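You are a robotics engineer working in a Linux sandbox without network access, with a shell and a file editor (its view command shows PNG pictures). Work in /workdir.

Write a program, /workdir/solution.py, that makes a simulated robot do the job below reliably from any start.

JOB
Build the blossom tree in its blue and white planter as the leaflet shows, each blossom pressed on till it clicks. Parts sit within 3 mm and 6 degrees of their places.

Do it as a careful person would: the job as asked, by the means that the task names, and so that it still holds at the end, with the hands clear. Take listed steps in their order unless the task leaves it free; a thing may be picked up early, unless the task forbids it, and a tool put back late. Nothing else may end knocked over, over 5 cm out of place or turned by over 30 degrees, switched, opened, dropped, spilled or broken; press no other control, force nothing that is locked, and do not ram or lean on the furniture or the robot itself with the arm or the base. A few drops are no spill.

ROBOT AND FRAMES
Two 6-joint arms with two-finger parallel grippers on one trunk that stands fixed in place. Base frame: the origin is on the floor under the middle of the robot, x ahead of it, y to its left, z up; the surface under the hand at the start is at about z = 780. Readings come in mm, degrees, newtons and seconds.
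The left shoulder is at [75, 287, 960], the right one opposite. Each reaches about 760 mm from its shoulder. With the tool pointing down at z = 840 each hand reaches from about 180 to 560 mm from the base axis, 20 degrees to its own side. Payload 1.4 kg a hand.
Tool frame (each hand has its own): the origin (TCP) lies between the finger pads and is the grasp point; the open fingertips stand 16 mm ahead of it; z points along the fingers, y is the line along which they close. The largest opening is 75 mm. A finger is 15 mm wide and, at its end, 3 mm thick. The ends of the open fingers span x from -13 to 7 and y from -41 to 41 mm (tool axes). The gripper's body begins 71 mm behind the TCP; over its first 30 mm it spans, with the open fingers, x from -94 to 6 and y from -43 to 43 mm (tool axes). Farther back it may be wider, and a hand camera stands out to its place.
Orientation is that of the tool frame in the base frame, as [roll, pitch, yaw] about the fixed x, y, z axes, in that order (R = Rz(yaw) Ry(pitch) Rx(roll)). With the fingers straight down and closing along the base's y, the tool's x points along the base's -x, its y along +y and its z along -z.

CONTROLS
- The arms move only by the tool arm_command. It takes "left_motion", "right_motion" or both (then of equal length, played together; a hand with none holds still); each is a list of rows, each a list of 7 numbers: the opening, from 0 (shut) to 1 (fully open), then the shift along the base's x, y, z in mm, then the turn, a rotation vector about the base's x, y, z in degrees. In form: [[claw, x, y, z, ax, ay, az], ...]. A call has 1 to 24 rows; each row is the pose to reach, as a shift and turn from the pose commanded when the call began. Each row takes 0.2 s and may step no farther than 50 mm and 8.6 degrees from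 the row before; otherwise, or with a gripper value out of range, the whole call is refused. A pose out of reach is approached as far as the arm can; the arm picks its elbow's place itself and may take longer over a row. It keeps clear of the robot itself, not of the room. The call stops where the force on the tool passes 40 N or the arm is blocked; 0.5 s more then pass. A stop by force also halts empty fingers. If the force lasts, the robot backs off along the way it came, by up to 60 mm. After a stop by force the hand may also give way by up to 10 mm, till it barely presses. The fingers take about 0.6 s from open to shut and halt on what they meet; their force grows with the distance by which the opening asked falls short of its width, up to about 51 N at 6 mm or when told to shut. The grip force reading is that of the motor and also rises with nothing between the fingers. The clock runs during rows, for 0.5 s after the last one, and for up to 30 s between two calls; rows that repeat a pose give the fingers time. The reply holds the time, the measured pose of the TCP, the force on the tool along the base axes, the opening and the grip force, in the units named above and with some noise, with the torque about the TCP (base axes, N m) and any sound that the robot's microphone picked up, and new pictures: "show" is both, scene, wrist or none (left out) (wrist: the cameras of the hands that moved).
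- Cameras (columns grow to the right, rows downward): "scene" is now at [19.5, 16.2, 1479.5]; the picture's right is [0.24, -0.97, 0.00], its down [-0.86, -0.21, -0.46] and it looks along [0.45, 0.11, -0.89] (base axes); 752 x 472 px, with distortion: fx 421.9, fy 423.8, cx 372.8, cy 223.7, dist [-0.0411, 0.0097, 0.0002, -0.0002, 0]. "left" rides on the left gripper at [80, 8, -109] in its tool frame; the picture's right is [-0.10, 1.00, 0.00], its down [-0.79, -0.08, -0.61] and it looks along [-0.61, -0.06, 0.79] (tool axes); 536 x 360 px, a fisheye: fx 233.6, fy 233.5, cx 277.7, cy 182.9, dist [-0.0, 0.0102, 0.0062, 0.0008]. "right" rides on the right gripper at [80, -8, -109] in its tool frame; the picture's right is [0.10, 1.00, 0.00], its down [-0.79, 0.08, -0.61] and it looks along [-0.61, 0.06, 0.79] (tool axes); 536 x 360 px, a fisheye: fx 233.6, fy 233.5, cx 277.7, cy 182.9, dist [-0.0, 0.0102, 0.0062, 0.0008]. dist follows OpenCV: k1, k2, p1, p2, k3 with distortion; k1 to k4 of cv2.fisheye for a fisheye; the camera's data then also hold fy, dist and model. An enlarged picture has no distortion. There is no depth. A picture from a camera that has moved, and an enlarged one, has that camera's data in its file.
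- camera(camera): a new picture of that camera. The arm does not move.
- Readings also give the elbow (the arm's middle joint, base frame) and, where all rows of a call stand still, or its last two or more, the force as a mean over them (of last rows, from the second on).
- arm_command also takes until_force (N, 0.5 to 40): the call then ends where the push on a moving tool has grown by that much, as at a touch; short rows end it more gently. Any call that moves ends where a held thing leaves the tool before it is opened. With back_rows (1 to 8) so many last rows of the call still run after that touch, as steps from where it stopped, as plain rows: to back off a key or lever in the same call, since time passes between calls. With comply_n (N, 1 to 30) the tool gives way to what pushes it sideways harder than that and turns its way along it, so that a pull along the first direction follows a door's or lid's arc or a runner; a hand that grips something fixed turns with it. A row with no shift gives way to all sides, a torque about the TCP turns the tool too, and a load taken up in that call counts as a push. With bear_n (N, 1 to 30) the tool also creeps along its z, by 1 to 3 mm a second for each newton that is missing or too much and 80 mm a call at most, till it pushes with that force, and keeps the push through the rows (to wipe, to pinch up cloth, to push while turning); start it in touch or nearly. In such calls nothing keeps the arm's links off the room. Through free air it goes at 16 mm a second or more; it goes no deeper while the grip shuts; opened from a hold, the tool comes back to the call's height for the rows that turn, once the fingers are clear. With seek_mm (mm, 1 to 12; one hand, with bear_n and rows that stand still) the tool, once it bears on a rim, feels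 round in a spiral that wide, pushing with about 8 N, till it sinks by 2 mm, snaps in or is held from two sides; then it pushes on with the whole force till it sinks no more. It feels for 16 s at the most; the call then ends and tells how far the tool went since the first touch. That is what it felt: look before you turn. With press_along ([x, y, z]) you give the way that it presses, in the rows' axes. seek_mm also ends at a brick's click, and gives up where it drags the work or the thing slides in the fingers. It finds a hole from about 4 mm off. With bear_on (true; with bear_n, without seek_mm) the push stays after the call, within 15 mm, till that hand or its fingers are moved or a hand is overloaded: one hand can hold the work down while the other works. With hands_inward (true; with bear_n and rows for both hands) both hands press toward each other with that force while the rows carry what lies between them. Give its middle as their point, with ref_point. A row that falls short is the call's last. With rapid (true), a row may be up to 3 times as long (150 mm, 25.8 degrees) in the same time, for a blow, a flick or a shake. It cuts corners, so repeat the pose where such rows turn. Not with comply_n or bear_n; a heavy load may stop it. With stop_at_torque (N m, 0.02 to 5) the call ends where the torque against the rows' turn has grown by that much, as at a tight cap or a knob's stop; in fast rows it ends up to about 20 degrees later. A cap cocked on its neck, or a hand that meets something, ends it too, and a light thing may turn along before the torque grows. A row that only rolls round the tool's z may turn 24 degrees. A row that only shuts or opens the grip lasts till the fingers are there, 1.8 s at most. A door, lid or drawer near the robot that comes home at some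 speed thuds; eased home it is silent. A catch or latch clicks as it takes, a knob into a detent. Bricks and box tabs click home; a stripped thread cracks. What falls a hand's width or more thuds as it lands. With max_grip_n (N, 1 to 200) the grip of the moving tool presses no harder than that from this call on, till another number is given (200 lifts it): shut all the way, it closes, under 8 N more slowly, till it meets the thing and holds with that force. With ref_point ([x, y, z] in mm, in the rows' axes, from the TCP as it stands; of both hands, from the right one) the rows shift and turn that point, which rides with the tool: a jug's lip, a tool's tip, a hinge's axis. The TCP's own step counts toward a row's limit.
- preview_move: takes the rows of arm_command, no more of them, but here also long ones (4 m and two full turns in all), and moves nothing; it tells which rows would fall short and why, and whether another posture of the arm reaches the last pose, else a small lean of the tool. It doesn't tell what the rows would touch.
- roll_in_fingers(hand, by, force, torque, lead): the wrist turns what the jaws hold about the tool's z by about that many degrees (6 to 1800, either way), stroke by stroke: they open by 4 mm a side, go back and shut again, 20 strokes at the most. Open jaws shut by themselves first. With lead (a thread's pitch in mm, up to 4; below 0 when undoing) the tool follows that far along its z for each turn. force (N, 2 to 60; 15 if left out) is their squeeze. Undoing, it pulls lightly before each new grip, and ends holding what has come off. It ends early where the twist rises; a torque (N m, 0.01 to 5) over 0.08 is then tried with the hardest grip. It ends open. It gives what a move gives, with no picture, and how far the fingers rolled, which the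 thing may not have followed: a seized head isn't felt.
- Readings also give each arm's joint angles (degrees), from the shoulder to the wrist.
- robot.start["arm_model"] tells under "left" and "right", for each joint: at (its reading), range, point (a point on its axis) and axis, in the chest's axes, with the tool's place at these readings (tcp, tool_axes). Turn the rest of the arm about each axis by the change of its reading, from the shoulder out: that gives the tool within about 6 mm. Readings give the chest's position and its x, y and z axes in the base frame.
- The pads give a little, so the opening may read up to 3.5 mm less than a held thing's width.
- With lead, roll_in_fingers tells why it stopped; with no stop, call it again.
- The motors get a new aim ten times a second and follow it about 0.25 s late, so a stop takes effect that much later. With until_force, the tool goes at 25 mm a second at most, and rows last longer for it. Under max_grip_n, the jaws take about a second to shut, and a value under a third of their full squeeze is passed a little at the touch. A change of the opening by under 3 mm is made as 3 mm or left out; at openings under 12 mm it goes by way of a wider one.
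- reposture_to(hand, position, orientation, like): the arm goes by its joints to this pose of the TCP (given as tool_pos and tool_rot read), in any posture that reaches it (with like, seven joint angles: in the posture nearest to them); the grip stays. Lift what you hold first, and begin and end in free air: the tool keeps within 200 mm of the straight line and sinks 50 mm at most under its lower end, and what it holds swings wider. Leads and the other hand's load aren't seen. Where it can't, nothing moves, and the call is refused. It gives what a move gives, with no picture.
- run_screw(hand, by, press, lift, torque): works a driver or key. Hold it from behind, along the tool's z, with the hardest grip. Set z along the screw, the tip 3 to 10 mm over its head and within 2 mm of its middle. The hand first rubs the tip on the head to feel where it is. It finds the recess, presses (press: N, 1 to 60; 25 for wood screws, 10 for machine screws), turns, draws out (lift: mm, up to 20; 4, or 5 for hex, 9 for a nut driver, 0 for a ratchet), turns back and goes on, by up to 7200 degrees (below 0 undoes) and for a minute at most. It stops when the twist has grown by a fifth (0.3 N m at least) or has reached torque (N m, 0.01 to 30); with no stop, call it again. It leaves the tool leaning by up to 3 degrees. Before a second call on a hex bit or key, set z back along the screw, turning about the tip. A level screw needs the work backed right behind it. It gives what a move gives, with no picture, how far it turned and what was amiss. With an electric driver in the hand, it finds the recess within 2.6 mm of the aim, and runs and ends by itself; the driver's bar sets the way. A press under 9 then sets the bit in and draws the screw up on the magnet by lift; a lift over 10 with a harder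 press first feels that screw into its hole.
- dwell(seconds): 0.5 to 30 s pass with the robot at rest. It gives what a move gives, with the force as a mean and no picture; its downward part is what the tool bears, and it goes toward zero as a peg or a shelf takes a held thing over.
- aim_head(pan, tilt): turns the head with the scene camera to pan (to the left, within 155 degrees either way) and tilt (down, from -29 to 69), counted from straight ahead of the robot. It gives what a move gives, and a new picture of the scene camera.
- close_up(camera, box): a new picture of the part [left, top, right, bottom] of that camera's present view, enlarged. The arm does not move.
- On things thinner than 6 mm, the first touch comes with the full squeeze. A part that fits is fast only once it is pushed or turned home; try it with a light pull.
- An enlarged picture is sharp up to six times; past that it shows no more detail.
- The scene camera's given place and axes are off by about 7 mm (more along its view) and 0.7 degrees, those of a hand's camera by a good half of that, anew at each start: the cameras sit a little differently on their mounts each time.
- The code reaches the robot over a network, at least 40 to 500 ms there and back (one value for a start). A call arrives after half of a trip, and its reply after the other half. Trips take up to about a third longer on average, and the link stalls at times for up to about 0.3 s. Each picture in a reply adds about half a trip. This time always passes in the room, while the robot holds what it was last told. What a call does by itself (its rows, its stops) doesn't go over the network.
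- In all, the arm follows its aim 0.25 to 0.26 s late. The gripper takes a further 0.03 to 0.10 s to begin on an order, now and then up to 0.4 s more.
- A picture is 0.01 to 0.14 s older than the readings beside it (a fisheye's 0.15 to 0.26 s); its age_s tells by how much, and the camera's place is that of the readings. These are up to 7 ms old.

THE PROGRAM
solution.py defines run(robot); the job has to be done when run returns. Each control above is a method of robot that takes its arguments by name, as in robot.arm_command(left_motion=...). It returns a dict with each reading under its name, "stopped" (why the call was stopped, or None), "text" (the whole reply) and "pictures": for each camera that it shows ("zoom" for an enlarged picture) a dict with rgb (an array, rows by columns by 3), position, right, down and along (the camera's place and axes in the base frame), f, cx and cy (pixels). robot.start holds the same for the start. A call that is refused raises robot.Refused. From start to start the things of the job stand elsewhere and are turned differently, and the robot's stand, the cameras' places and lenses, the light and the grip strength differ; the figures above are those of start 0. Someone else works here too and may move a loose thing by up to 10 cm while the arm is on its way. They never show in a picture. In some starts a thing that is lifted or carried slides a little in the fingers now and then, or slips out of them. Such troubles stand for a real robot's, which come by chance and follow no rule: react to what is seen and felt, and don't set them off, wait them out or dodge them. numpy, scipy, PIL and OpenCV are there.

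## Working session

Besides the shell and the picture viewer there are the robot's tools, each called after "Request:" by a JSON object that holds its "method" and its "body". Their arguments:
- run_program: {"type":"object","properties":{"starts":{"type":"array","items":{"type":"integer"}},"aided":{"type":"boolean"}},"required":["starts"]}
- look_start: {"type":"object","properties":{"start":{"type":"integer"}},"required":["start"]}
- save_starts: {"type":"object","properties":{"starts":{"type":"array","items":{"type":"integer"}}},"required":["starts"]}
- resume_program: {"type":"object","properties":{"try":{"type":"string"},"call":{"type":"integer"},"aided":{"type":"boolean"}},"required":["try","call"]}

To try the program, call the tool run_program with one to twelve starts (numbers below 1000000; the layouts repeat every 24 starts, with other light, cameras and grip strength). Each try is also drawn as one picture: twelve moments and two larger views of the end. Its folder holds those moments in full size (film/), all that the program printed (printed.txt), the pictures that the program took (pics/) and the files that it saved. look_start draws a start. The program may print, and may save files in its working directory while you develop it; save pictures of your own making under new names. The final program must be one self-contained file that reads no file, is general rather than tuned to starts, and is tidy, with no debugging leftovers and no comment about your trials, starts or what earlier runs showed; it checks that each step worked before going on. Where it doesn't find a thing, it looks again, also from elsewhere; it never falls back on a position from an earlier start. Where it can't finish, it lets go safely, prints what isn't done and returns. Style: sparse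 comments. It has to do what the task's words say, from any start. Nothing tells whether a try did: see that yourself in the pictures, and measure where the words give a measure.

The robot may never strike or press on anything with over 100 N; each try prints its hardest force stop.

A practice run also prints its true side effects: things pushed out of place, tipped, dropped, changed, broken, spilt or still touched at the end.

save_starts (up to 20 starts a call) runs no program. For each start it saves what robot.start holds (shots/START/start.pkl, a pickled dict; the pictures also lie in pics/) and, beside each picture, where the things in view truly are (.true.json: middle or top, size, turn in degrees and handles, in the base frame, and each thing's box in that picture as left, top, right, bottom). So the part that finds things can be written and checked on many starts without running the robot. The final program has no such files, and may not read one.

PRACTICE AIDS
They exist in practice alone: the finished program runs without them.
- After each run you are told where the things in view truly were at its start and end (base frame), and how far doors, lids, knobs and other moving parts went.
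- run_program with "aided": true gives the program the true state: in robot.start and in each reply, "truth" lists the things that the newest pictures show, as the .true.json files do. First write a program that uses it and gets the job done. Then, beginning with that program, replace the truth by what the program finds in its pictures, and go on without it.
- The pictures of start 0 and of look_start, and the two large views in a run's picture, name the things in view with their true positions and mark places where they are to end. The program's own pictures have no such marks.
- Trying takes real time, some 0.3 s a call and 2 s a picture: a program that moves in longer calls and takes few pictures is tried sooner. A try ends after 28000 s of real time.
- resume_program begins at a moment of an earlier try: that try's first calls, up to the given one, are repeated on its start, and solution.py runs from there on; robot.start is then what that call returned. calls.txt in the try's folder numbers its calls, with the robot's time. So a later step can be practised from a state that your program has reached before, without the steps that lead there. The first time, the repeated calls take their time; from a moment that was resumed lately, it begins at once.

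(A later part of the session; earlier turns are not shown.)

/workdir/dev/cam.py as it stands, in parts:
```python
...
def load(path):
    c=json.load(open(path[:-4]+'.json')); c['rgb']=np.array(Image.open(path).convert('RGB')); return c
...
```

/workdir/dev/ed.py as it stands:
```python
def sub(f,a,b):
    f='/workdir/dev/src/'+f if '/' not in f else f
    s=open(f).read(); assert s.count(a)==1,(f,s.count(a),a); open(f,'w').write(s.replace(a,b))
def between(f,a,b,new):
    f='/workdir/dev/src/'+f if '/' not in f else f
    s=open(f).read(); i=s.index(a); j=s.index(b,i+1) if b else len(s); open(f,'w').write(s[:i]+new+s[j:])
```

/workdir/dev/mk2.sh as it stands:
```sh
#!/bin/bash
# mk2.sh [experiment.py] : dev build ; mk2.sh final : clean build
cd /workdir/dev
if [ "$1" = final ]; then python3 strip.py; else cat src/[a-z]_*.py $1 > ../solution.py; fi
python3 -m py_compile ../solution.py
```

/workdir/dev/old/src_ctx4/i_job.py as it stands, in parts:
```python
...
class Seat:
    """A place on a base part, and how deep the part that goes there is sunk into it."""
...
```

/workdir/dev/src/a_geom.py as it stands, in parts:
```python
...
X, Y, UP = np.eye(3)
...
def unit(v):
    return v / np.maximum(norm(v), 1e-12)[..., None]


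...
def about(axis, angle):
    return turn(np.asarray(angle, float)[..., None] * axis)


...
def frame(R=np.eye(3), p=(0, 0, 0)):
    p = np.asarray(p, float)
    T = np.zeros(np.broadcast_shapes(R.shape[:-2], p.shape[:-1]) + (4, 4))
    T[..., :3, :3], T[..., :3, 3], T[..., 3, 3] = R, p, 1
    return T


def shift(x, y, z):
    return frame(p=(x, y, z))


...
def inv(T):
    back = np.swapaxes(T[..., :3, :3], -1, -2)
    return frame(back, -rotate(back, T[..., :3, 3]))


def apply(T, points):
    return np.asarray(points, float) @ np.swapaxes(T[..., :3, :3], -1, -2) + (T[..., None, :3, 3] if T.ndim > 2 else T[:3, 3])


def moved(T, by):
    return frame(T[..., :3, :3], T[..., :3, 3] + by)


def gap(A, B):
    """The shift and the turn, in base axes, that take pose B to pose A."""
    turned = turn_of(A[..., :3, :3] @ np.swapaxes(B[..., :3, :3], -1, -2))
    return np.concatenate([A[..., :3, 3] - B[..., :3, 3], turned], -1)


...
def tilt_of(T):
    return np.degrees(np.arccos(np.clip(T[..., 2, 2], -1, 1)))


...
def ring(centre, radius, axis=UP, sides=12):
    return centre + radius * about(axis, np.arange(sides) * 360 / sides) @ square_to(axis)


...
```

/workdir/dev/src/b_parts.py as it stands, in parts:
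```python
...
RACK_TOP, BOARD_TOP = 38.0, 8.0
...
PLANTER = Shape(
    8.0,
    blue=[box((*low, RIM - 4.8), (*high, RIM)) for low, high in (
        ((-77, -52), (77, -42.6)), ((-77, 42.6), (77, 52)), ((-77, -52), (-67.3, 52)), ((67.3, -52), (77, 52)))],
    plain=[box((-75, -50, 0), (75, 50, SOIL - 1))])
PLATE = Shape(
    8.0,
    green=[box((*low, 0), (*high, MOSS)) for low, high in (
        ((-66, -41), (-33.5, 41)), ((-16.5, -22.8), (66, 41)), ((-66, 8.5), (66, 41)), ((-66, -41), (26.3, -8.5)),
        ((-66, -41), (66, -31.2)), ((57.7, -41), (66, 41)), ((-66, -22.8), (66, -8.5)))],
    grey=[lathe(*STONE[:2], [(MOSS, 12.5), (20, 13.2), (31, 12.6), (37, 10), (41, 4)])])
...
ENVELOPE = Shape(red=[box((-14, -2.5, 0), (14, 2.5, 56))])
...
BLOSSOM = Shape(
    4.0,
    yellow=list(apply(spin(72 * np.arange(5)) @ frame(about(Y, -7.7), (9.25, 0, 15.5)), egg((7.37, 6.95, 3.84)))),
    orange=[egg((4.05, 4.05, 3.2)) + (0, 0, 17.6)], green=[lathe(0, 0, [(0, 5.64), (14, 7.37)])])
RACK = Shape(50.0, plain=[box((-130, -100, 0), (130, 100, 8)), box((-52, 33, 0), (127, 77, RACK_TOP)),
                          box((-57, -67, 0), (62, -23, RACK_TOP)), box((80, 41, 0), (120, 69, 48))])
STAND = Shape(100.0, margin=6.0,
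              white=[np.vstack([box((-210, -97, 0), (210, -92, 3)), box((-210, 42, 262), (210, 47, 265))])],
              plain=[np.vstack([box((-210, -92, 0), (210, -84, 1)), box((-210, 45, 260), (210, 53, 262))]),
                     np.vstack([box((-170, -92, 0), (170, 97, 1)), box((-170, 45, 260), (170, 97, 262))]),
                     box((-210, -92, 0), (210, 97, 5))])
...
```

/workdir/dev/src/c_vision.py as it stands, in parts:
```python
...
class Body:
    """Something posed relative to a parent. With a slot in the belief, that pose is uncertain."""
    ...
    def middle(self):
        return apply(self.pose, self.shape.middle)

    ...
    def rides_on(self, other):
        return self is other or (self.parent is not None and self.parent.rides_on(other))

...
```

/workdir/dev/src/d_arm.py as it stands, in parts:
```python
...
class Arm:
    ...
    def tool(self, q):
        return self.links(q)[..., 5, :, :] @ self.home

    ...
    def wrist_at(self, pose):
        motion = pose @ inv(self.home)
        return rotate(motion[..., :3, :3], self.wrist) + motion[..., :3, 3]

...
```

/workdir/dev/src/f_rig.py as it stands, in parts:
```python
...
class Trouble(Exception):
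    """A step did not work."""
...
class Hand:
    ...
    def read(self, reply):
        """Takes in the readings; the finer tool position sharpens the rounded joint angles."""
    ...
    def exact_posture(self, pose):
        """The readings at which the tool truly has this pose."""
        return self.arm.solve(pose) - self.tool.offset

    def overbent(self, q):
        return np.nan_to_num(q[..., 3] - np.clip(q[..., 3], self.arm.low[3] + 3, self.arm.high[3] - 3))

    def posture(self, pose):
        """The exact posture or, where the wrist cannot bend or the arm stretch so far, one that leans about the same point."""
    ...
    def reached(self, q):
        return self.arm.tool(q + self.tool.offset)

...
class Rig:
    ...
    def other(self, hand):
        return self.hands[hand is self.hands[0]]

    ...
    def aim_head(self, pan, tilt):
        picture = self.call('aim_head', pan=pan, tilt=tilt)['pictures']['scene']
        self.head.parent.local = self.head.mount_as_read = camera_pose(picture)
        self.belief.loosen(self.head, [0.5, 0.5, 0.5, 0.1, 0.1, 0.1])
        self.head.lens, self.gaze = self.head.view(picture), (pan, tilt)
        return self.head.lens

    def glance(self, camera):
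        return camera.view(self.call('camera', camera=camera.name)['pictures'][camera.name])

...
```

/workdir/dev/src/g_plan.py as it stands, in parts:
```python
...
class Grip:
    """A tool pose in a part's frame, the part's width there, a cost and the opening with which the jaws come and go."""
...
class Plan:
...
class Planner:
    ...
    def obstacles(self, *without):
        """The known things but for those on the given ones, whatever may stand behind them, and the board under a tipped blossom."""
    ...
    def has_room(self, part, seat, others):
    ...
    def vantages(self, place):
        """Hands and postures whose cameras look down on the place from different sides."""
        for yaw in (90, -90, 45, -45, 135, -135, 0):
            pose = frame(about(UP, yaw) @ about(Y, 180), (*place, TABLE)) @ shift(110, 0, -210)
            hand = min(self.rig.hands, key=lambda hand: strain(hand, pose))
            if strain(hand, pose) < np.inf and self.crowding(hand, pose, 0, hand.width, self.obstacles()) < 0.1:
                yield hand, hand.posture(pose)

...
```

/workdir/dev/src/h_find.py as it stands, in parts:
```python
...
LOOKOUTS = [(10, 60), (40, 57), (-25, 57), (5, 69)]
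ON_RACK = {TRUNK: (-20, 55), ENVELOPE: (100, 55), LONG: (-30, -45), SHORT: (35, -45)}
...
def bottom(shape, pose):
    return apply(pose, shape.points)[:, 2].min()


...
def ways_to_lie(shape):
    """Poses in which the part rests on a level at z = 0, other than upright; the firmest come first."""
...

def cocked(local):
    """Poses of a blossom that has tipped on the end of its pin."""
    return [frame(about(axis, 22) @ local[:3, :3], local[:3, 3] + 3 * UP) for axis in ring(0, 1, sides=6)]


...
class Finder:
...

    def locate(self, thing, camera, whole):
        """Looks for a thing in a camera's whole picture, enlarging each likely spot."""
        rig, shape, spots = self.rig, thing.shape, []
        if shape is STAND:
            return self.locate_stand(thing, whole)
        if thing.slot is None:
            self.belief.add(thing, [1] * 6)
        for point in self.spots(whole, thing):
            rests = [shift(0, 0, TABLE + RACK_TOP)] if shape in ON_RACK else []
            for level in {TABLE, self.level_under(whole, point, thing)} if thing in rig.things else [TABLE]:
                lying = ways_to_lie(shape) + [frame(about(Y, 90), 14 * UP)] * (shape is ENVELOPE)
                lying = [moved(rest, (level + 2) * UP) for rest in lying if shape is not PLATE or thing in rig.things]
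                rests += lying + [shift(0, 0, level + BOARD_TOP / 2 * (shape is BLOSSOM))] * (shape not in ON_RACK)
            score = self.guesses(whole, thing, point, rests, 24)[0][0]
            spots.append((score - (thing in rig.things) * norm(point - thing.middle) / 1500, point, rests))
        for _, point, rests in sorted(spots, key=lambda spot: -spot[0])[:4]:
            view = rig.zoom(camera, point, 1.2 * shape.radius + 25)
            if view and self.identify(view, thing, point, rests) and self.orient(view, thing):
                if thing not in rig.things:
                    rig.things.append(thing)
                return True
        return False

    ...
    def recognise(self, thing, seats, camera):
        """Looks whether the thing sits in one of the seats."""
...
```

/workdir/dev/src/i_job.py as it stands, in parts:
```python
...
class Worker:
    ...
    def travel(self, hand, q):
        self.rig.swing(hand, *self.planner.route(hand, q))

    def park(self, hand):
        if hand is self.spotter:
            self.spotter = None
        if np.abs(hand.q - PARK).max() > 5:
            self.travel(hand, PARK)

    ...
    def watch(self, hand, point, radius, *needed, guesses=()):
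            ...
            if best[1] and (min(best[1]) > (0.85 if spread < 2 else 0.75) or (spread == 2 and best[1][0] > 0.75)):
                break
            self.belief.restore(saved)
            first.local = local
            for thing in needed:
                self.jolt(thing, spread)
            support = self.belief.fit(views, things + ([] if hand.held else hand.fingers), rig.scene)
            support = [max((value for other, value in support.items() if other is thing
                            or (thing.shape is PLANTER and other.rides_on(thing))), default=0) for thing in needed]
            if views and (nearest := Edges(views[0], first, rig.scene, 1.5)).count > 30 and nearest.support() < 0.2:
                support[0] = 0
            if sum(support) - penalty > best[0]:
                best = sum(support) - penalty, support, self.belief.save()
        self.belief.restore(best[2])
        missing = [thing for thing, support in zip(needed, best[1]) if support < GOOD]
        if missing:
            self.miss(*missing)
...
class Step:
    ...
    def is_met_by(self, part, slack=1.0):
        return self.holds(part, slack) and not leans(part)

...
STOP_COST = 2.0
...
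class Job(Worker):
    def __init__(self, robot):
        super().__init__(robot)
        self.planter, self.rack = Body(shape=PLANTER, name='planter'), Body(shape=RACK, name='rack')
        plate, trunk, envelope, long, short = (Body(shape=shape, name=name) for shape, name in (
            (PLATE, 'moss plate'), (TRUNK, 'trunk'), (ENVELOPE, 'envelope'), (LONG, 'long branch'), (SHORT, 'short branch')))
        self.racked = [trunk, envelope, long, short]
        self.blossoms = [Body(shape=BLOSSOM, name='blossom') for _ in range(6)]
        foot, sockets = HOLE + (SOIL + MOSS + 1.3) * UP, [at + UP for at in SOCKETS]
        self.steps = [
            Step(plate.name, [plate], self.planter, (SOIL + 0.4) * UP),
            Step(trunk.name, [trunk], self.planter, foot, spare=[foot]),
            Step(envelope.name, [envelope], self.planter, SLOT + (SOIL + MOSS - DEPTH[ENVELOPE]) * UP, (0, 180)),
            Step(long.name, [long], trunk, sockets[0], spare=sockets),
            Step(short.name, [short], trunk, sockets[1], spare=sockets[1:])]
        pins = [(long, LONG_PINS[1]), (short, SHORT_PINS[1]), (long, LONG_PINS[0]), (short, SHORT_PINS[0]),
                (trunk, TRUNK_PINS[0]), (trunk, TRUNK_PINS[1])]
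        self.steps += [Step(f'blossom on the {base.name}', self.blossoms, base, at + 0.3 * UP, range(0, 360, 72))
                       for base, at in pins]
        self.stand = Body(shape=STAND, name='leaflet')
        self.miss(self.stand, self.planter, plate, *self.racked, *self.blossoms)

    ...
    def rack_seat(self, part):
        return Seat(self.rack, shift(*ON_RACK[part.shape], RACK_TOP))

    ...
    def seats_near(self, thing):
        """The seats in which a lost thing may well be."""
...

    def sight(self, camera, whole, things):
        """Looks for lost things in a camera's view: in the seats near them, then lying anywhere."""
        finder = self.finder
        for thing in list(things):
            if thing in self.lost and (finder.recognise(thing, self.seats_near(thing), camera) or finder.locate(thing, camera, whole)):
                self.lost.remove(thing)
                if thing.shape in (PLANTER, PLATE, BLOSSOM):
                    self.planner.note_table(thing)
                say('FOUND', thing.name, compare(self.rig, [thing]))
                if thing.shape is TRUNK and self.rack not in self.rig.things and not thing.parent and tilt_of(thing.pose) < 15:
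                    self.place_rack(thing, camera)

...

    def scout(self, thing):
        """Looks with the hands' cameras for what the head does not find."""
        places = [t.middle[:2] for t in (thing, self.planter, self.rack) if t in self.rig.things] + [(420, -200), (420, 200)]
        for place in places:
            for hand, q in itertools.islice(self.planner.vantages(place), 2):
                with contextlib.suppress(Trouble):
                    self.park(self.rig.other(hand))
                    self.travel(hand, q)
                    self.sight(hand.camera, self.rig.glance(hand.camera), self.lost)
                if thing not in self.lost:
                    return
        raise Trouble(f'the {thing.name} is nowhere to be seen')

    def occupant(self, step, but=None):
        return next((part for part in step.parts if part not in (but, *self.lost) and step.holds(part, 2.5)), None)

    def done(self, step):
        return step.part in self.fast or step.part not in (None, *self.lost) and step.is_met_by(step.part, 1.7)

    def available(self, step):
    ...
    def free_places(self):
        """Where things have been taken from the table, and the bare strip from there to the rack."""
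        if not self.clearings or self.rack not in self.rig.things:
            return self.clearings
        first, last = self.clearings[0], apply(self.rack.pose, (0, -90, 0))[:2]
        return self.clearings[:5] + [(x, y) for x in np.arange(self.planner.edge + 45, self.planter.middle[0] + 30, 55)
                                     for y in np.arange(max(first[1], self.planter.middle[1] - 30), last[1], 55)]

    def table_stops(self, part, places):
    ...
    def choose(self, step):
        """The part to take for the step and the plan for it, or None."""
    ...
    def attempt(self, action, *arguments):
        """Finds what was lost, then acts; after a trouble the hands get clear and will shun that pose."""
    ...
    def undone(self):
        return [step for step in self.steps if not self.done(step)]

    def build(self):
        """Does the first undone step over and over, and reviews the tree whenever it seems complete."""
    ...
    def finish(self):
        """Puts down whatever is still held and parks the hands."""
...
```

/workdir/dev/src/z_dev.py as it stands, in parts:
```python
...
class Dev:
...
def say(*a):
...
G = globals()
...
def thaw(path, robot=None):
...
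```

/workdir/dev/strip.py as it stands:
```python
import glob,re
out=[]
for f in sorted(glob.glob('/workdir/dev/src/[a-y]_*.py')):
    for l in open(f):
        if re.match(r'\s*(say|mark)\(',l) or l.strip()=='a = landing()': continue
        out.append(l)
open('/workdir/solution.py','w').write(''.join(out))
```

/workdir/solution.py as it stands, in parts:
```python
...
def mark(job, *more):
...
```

```bash
cd /workdir/dev; python3 - <<'E'
from dv2 import *
L={e['n']:e for e in pickle.load(open('/workdir/runs/048_start84/log.pkl','rb'))}
job,_=thaw('/workdir/runs/048_start84/C100.pk',robot=object())
h=job.rig.hands[0]; print('offset',h.tool.offset,'low',h.arm.low,'high',h.arm.high)
job,_=thaw('/workdir/runs/048_start84/C421.pk',robot=object()); h=job.rig.hands[0]; print('offset',h.tool.offset)
for n in list(range(118,134))+list(range(408,422)):
    e=L[n]; T=e.get('truth') or []; T=T['things'] if isinstance(T,dict) else T
    t=[(x['centre'],x['yaw'],x['tilt']) for x in T if x['name']=='tree trunk']
    if 'move' in e and e['move'][0]=='left': print(n,'goal',e['move'][2].round(1),'q',e['move'][3].round(1),e['left_gripper_width'],t)
    elif n>400: print(n,e['call'],e.get('left_gripper_width'),t)
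E
sed -n '/^\[41[1-9]\]/p;/^\[42[0-9]\]/p' ../runs/048_start84/dev.txt | cut -c1-140 | head -20
```

```text
offset [-1.02 -0.36  0.12  2.15  0.96  0.36] low [-148.  -88.    2.  -88.    2. -118.] high [173. 118. 175.  88. 178. 118.]
offset [0.07 0.27 0.04 1.39 1.16 1.29]
120 goal [  46.3   44.3   38.4   81.5   68.2 -101.7] q [  46.3   44.2   38.4   81.6   68.5 -101.5] 9.0 [([404.0, -99.0, 935.0], 96.0, 4)]
125 goal [  45.8   42.    43.1   77.8   67.  -102.4] q [  45.9   42.1   43.2   78.2   67.3 -102.3] 9.0 [([403.0, -103.0, 932.0], 95.0, 4)]
129 goal [  45.4   37.6   53.    70.5   66.8 -102.6] q [  45.5   37.5   53.5   70.4   66.8 -102.4] 9.0 [([405.0, -102.0, 925.0], 96.0, 6)]
133 goal [  45.4   38.1   52.1   71.2   66.8 -102.6] q [  45.5   38.2   51.9   71.5   67.  -102.5] 9.0 [([406.0, -103.0, 927.0], 96.0, 6)]
408 goal [  44.9   38.5   54.4   70.6   66.5 -109.4] q [  44.9   37.7   54.5   70.6   66.6 -109.4] 9.0 [([409.0, -101.0, 921.0], 95.0, 7)]
409 close_up None [([409.0, -101.0, 921.0], 95.0, 7)]
410 close_up None [([409.0, -101.0, 921.0], 95.0, 7)]
411 close_up None [([409.0, -101.0, 921.0], 95.0, 7)]
412 goal [  44.9   36.6   54.5   70.6   66.6 -109.4] q [  45.    37.2   54.3   70.7   66.6 -109.4] 9.0 [([409.0, -101.0, 925.0], 95.0, 7)]
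413 close_up None [([409.0, -101.0, 925.0], 95.0, 7)]
414 close_up None [([409.0, -101.0, 925.0], 95.0, 7)]
415 close_up None [([409.0, -101.0, 925.0], 95.0, 7)]
416 arm_command 9.0 [([409.0, -101.0, 925.0], 95.0, 7)]
417 arm_command 9.0 [([409.0, -101.0, 925.0], 95.0, 7)]
418 goal [  44.9   38.6   48.4   75.3   66.5 -109.4] q [  44.9   38.6   48.3   75.8   66.5 -109.4] 9.0 [([407.0, -99.0, 941.0], 96.0, 7)]
419 reposture_to 9.0 [([407.0, -99.0, 941.0], 96.0, 7)]
420 arm_command 9.0 [([407.0, -99.0, 941.0], 96.0, 7)]
421 reposture_to 9.0 [([407.0, -99.0, 941.0], 96.0, 7)]
[411] look109 0.7s planter:0.97(0.1,0.0) moss plate:0.81(0.0,0.0) trunk:0.94(0.1,0.2) blossom:0.78(0.0,0.0) blossom:0.90(0.0,0.0) blossom:0.
[411] seen [-15.5  -12.43   1.06] [-4.96 -4.89  0.12]
[415] look110 0.7s planter:0.99(0.0,0.0) moss plate:0.76(0.1,0.1) trunk:0.94(0.1,0.0) blossom:0.82(0.0,0.0) blossom:0.90(0.0,0.0) blossom:0.
[415] TROUBLE the trunk does not go into its place 
[421] CHECKPOINT 421
```

```bash
cd /workdir/dev; python3 - <<'E'
from ed import *
between('f_rig.py','    def posture(self, pose):','    def reached(self, q):','''    def posture(self, pose):
        """The exact posture or, where the wrist cannot bend or the arm stretch so far, one that leans a little.

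        It leans about the foot of an upright load, else about the grasp point.
        """
        pivot = np.eye(4)
        if self.held and tilt_of(pose @ self.held.local).max() < 20:
            pivot = frame(p=apply(self.held.local, self.held.shape.low * UP))
        for _ in range(15):
            q = self.exact_posture(pose)
            lean = np.clip(0.3 * self.overbent(q), -1.5, 1.5) + np.where(q[..., 2] > 20, 0, 0.5)
            if np.abs(lean).max() < 0.05:
                break
            axis = unit(np.cross(self.arm.wrist_at(pose) - self.arm.points[0], UP))
            pose = frame(about(axis, lean) @ pose[..., :3, :3], (pose @ pivot)[..., :3, 3]) @ inv(pivot)
        return q

''')
E
grep -n -A22 "def posture" src/f_rig.py | tail -8; ./mk2.sh x0.py; python3 - <<'E'
from dv2 import *
job,_=thaw('/workdir/runs/048_start84/C421.pk',robot=object()); h=job.rig.hands[0]; st=job.steps[1]; K=st.parts[0]
for seat in st.goals+st.stops+[job.rack_seat(K)]:
    for up in (0,28,46):
        P=moved(seat.pose,up*UP)@inv(K.local); q=h.posture(P)
        print(up,h.exact_posture(P).round(1),q.round(1),gap(h.reached(q)@K.local@shift(0,0,-28),moved(seat.pose,(up-28)*UP)).round(1)) if up==28 or seat is st.goals[0] else 0
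others=job.planner.obstacles(K)
print(len(job.free_places()), sum(job.planner.has_room(K,s,others) for s in job.table_stops(K,job.free_places())), job.planner.has_room(K,job.rack_seat(K),others))
E
```

```text
98-        return q
99-
100-    def reached(self, q):
101-        return self.arm.tool(q + self.tool.offset)
102-
103-    def levers(self, q, point):
104-        """Torque (N m) on each joint for a newton along each base axis at the point."""
105-        return np.degrees(self.arm.twists(q, point)[:3].T) / 1000
0 [  45.4   46.4   43.5   79.6   66.7 -109.1] [  45.4   46.4   43.5   79.6   66.7 -109.1] [ 0.  -0.1  0.   0.  -0.   0. ]
28 [  45.4   52.    26.5   91.    66.7 -109.1] [  45.4   45.2   39.4   83.3   66.7 -109.1] [ 0.  -0.1  0.  -1.1 -1.1  0. ]
46 [nan nan nan nan nan nan] [  45.4   43.1   39.4   84.    66.7 -109.1] [ 0.  -0.1  0.  -2.1 -2.1  0. ]
28 [  45.4   52.    26.5   91.    66.7 -109.1] [  45.4   45.2   39.4   83.3   66.7 -109.1] [ 0.  -0.1  0.  -1.1 -1.1  0. ]
28 [nan nan nan nan nan nan] [ 57.1  52.5  26.7  77.7 101.  -11.2] [ 0.  -0.1 -0.  -0.8 -0.5 -0. ]
numpy/linalg/_linalg.py:2431: RuntimeWarning: invalid value encountered in det
  r = _umath_linalg.det(a, signature=signature)
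Traceback (most recent call last):
  File "<stdin>", line 6, in <module>
  File "/workdir/dev/src/a_geom.py", line 89, in gap
    turned = turn_of(A[..., :3, :3] @ np.swapaxes(B[..., :3, :3], -1, -2))
  File "/workdir/dev/src/a_geom.py", line 44, in turn_of
    return np.degrees(Rotation.from_matrix(R.reshape(-1, 3, 3)).as_rotvec()).reshape(R.shape[:-1])
                      ~~~~~~~~~~~~~~~~~~~~^^^^^^^^^^^^^^^^^^^^^
  File "scipy/spatial/transform/_rotation.pyx", line 1159, in scipy.spatial.transform._rotation.Rotation.from_matrix
numpy.linalg.LinAlgError: SVD did not converge
```

```bash
cd /workdir/dev; python3 - <<'E'
from ed import *
sub('i_job.py',"or (thing.shape is PLANTER and other.rides_on(thing))), default=0)","or (thing.shape in (PLANTER, RACK) and other.rides_on(thing))), default=0)")
sub('i_job.py',"""        self.stand = Body(shape=STAND, name='leaflet')
""","""        self.steps[1].stops.append(self.rack_seat(trunk))
        self.stand = Body(shape=STAND, name='leaflet')
""")
sub('i_job.py',"return Seat(self.rack, shift(*ON_RACK[part.shape], RACK_TOP))","return Seat(self.rack, shift(*ON_RACK[part.shape], RACK_TOP), 2 * STOP_COST)")
sub('i_job.py',"    def sight(self, camera, whole, things):","    def sight(self, camera, whole, things, propped=False):")
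sub('i_job.py',"""            if thing in self.lost and (finder.recognise(thing, self.seats_near(thing), camera) or finder.locate(thing, camera, whole)):
""","""            if thing in self.lost and (finder.recognise(thing, self.seats_near(thing), camera)
                                       or finder.locate(thing, camera, whole, propped)):
""")
between('i_job.py','    def scout(self, thing):','    def occupant(','''    def scout(self, thing):
        """Looks with the hands' cameras for what the head does not find, and at last whether it lies propped up."""
        rig = self.rig
        places = [t.middle[:2] for t in (thing, self.planter, self.rack) if t in rig.things] + [(420, -200), (420, 200)]
        for place in places:
            for hand, q in itertools.islice(self.planner.vantages(place), 2):
                with contextlib.suppress(Trouble):
                    self.park(rig.other(hand))
                    self.travel(hand, q)
                    self.sight(hand.camera, rig.glance(hand.camera), self.lost)
                if thing not in self.lost:
                    return
        for hand in rig.hands:
            self.park(hand)
        self.sight(rig.head, rig.aim_head(*LOOKOUTS[0]), [thing], propped=True)
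        if thing in self.lost:
            raise Trouble(f'the {thing.name} is nowhere to be seen')

''')
sub('h_find.py',"    def locate(self, thing, camera, whole):","    def locate(self, thing, camera, whole, propped):")
sub('h_find.py',"""                lying = ways_to_lie(shape) + [frame(about(Y, 90), 14 * UP)] * (shape is ENVELOPE)
""","""                lying = ways_to_lie(shape) + [frame(about(Y, 90), 14 * UP)] * (shape is ENVELOPE)
                lying = ways_to_lean(shape) if propped and lying else lying
""")
sub('h_find.py',"""def cocked(local):""","""def ways_to_lean(shape):
    \"\"\"Poses in which the part has one side on a level at z = 0 and the other propped up.\"\"\"
    rests = ways_to_lie(shape)[:2] + [np.eye(4)] * (shape in (PLATE, BLOSSOM))
    turns = [about(axis, angle) @ rest[:3, :3] for rest in rests for angle in (20, 40) for axis in ring(0, 1, sides=6)]
    return [frame(R, -bottom(shape, frame(R)) * UP) for R in turns]


def cocked(local):""")
E
cat > x12.py <<'E'
def main(robot):
    run, n = open('/workdir/dev/resume.txt').read().split()
    Dev.robot = robot; Dev.n = int(n)
    job, _ = thaw(f'/workdir/runs/{run}/C{int(n):03d}.pk', robot)
    job.steps[1].stops.append(job.rack_seat(job.racked[0]))
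    job.undone = lambda: [s for s in Job.undone(job) if s in job.steps[:2]]
    G['mark'] = lambda *a: say('CHECKPOINT')
    G['TRIES'] = job.steps[1].tries + 6
    job.build(); job.finish()
    print([step.name for step in job.undone()])
E
echo "048_start84 421" > resume.txt; ./mk2.sh x12.py; python3 - <<'E'
from dv2 import *
job,_=thaw('/workdir/runs/048_start84/C421.pk',robot=object()); h=job.rig.hands[0]; st=job.steps[1]; K=st.parts[0]
st.stops.append(job.rack_seat(K))
others=job.planner.obstacles(K)
print(len(job.free_places()), sum(job.planner.has_room(K,s,others) for s in job.table_stops(K,job.free_places())), job.planner.has_room(K,job.rack_seat(K),others))
b=job.choose(st); print(b and (b[1].cost,b[1].seat.parent and b[1].seat.parent.name))
E
```

```text
28 1 True
(np.float64(7.068332939526023), 'rack')
```

Request:
{"method": "resume_program", "body": {"try": "048_start84", "call": 421, "aided": true}}

```text
start 84: the program ran to its end; ended at 1021 s after 82 calls; force stops 0; side effects: none; picture: runs/049_start84/film.png
truly, at the start (base frame, mm): planter middle [399.0, -81.0, 806.0], turned 96.0 degrees; moss plate middle [263.0, -50.0, 801.0], turned -90.0 degrees; tree trunk middle [440.0, 311.0, 878.0], turned -75.0 degrees; lucky envelope middle [468.0, 204.0, 846.0], turned -75.0 degrees; long branch middle [321.0, 337.0, 837.0], turned -75.0 degrees; short branch middle [347.0, 215.0, 831.0], turned -75.0 degrees; blossom middle [324.0, -308.0, 798.0], turned 116.0 degrees; blossom middle [472.0, -197.0, 790.0], turned 77.0 degrees; blossom middle [395.0, 62.0, 790.0], turned -117.0 degrees; blossom middle [428.0, -291.0, 798.0], turned 118.0 degrees; blossom middle [226.0, -314.0, 790.0], turned 63.0 degrees; blossom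 middle [205.0, -220.0, 790.0], turned -86.0 degrees; blossom board middle [345.0, -255.0, 786.0], turned -90.0 degrees; parcel middle [545.0, -210.0, 815.0], turned -90.0 degrees; bead pouch middle [545.0, -330.0, 787.0], turned -90.0 degrees; branch rack middle [389.0, 287.0, 804.0], turned -75.0 degrees
truly, at the end (base frame, mm): planter middle [399.0, -81.0, 806.0], turned 96.0 degrees; moss plate middle [398.0, -80.0, 847.0], turned 96.0 degrees; tree trunk middle [401.0, -97.0, 894.0], turned 95.0 degrees; lucky envelope middle [468.0, 204.0, 846.0], turned -75.0 degrees; long branch middle [321.0, 337.0, 837.0], turned -75.0 degrees; short branch middle [347.0, 215.0, 831.0], turned -75.0 degrees; blossom middle [252.0, -43.0, 790.0], turned 162.0 degrees; blossom middle [255.0, 175.0, 790.0], turned 131.0 degrees; blossom middle [395.0, 62.0, 790.0], turned -117.0 degrees; blossom middle [428.0, -291.0, 798.0], turned 118.0 degrees; blossom middle [226.0, -314.0, 790.0], turned 63.0 degrees; blossom middle [205.0, -220.0, 790.0], turned -86.0 degrees; blossom tree leaflet middle [333.0, -570.0, 913.0], turned -91.0 degrees; branch rack middle [389.0, 287.0, 804.0], turned -75.0 degrees; ink pad middle [380.0, 560.0, 788.0], turned -90.0 degrees; blossom board middle [345.0, -255.0, 786.0], turned -90.0 degrees
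[]
```

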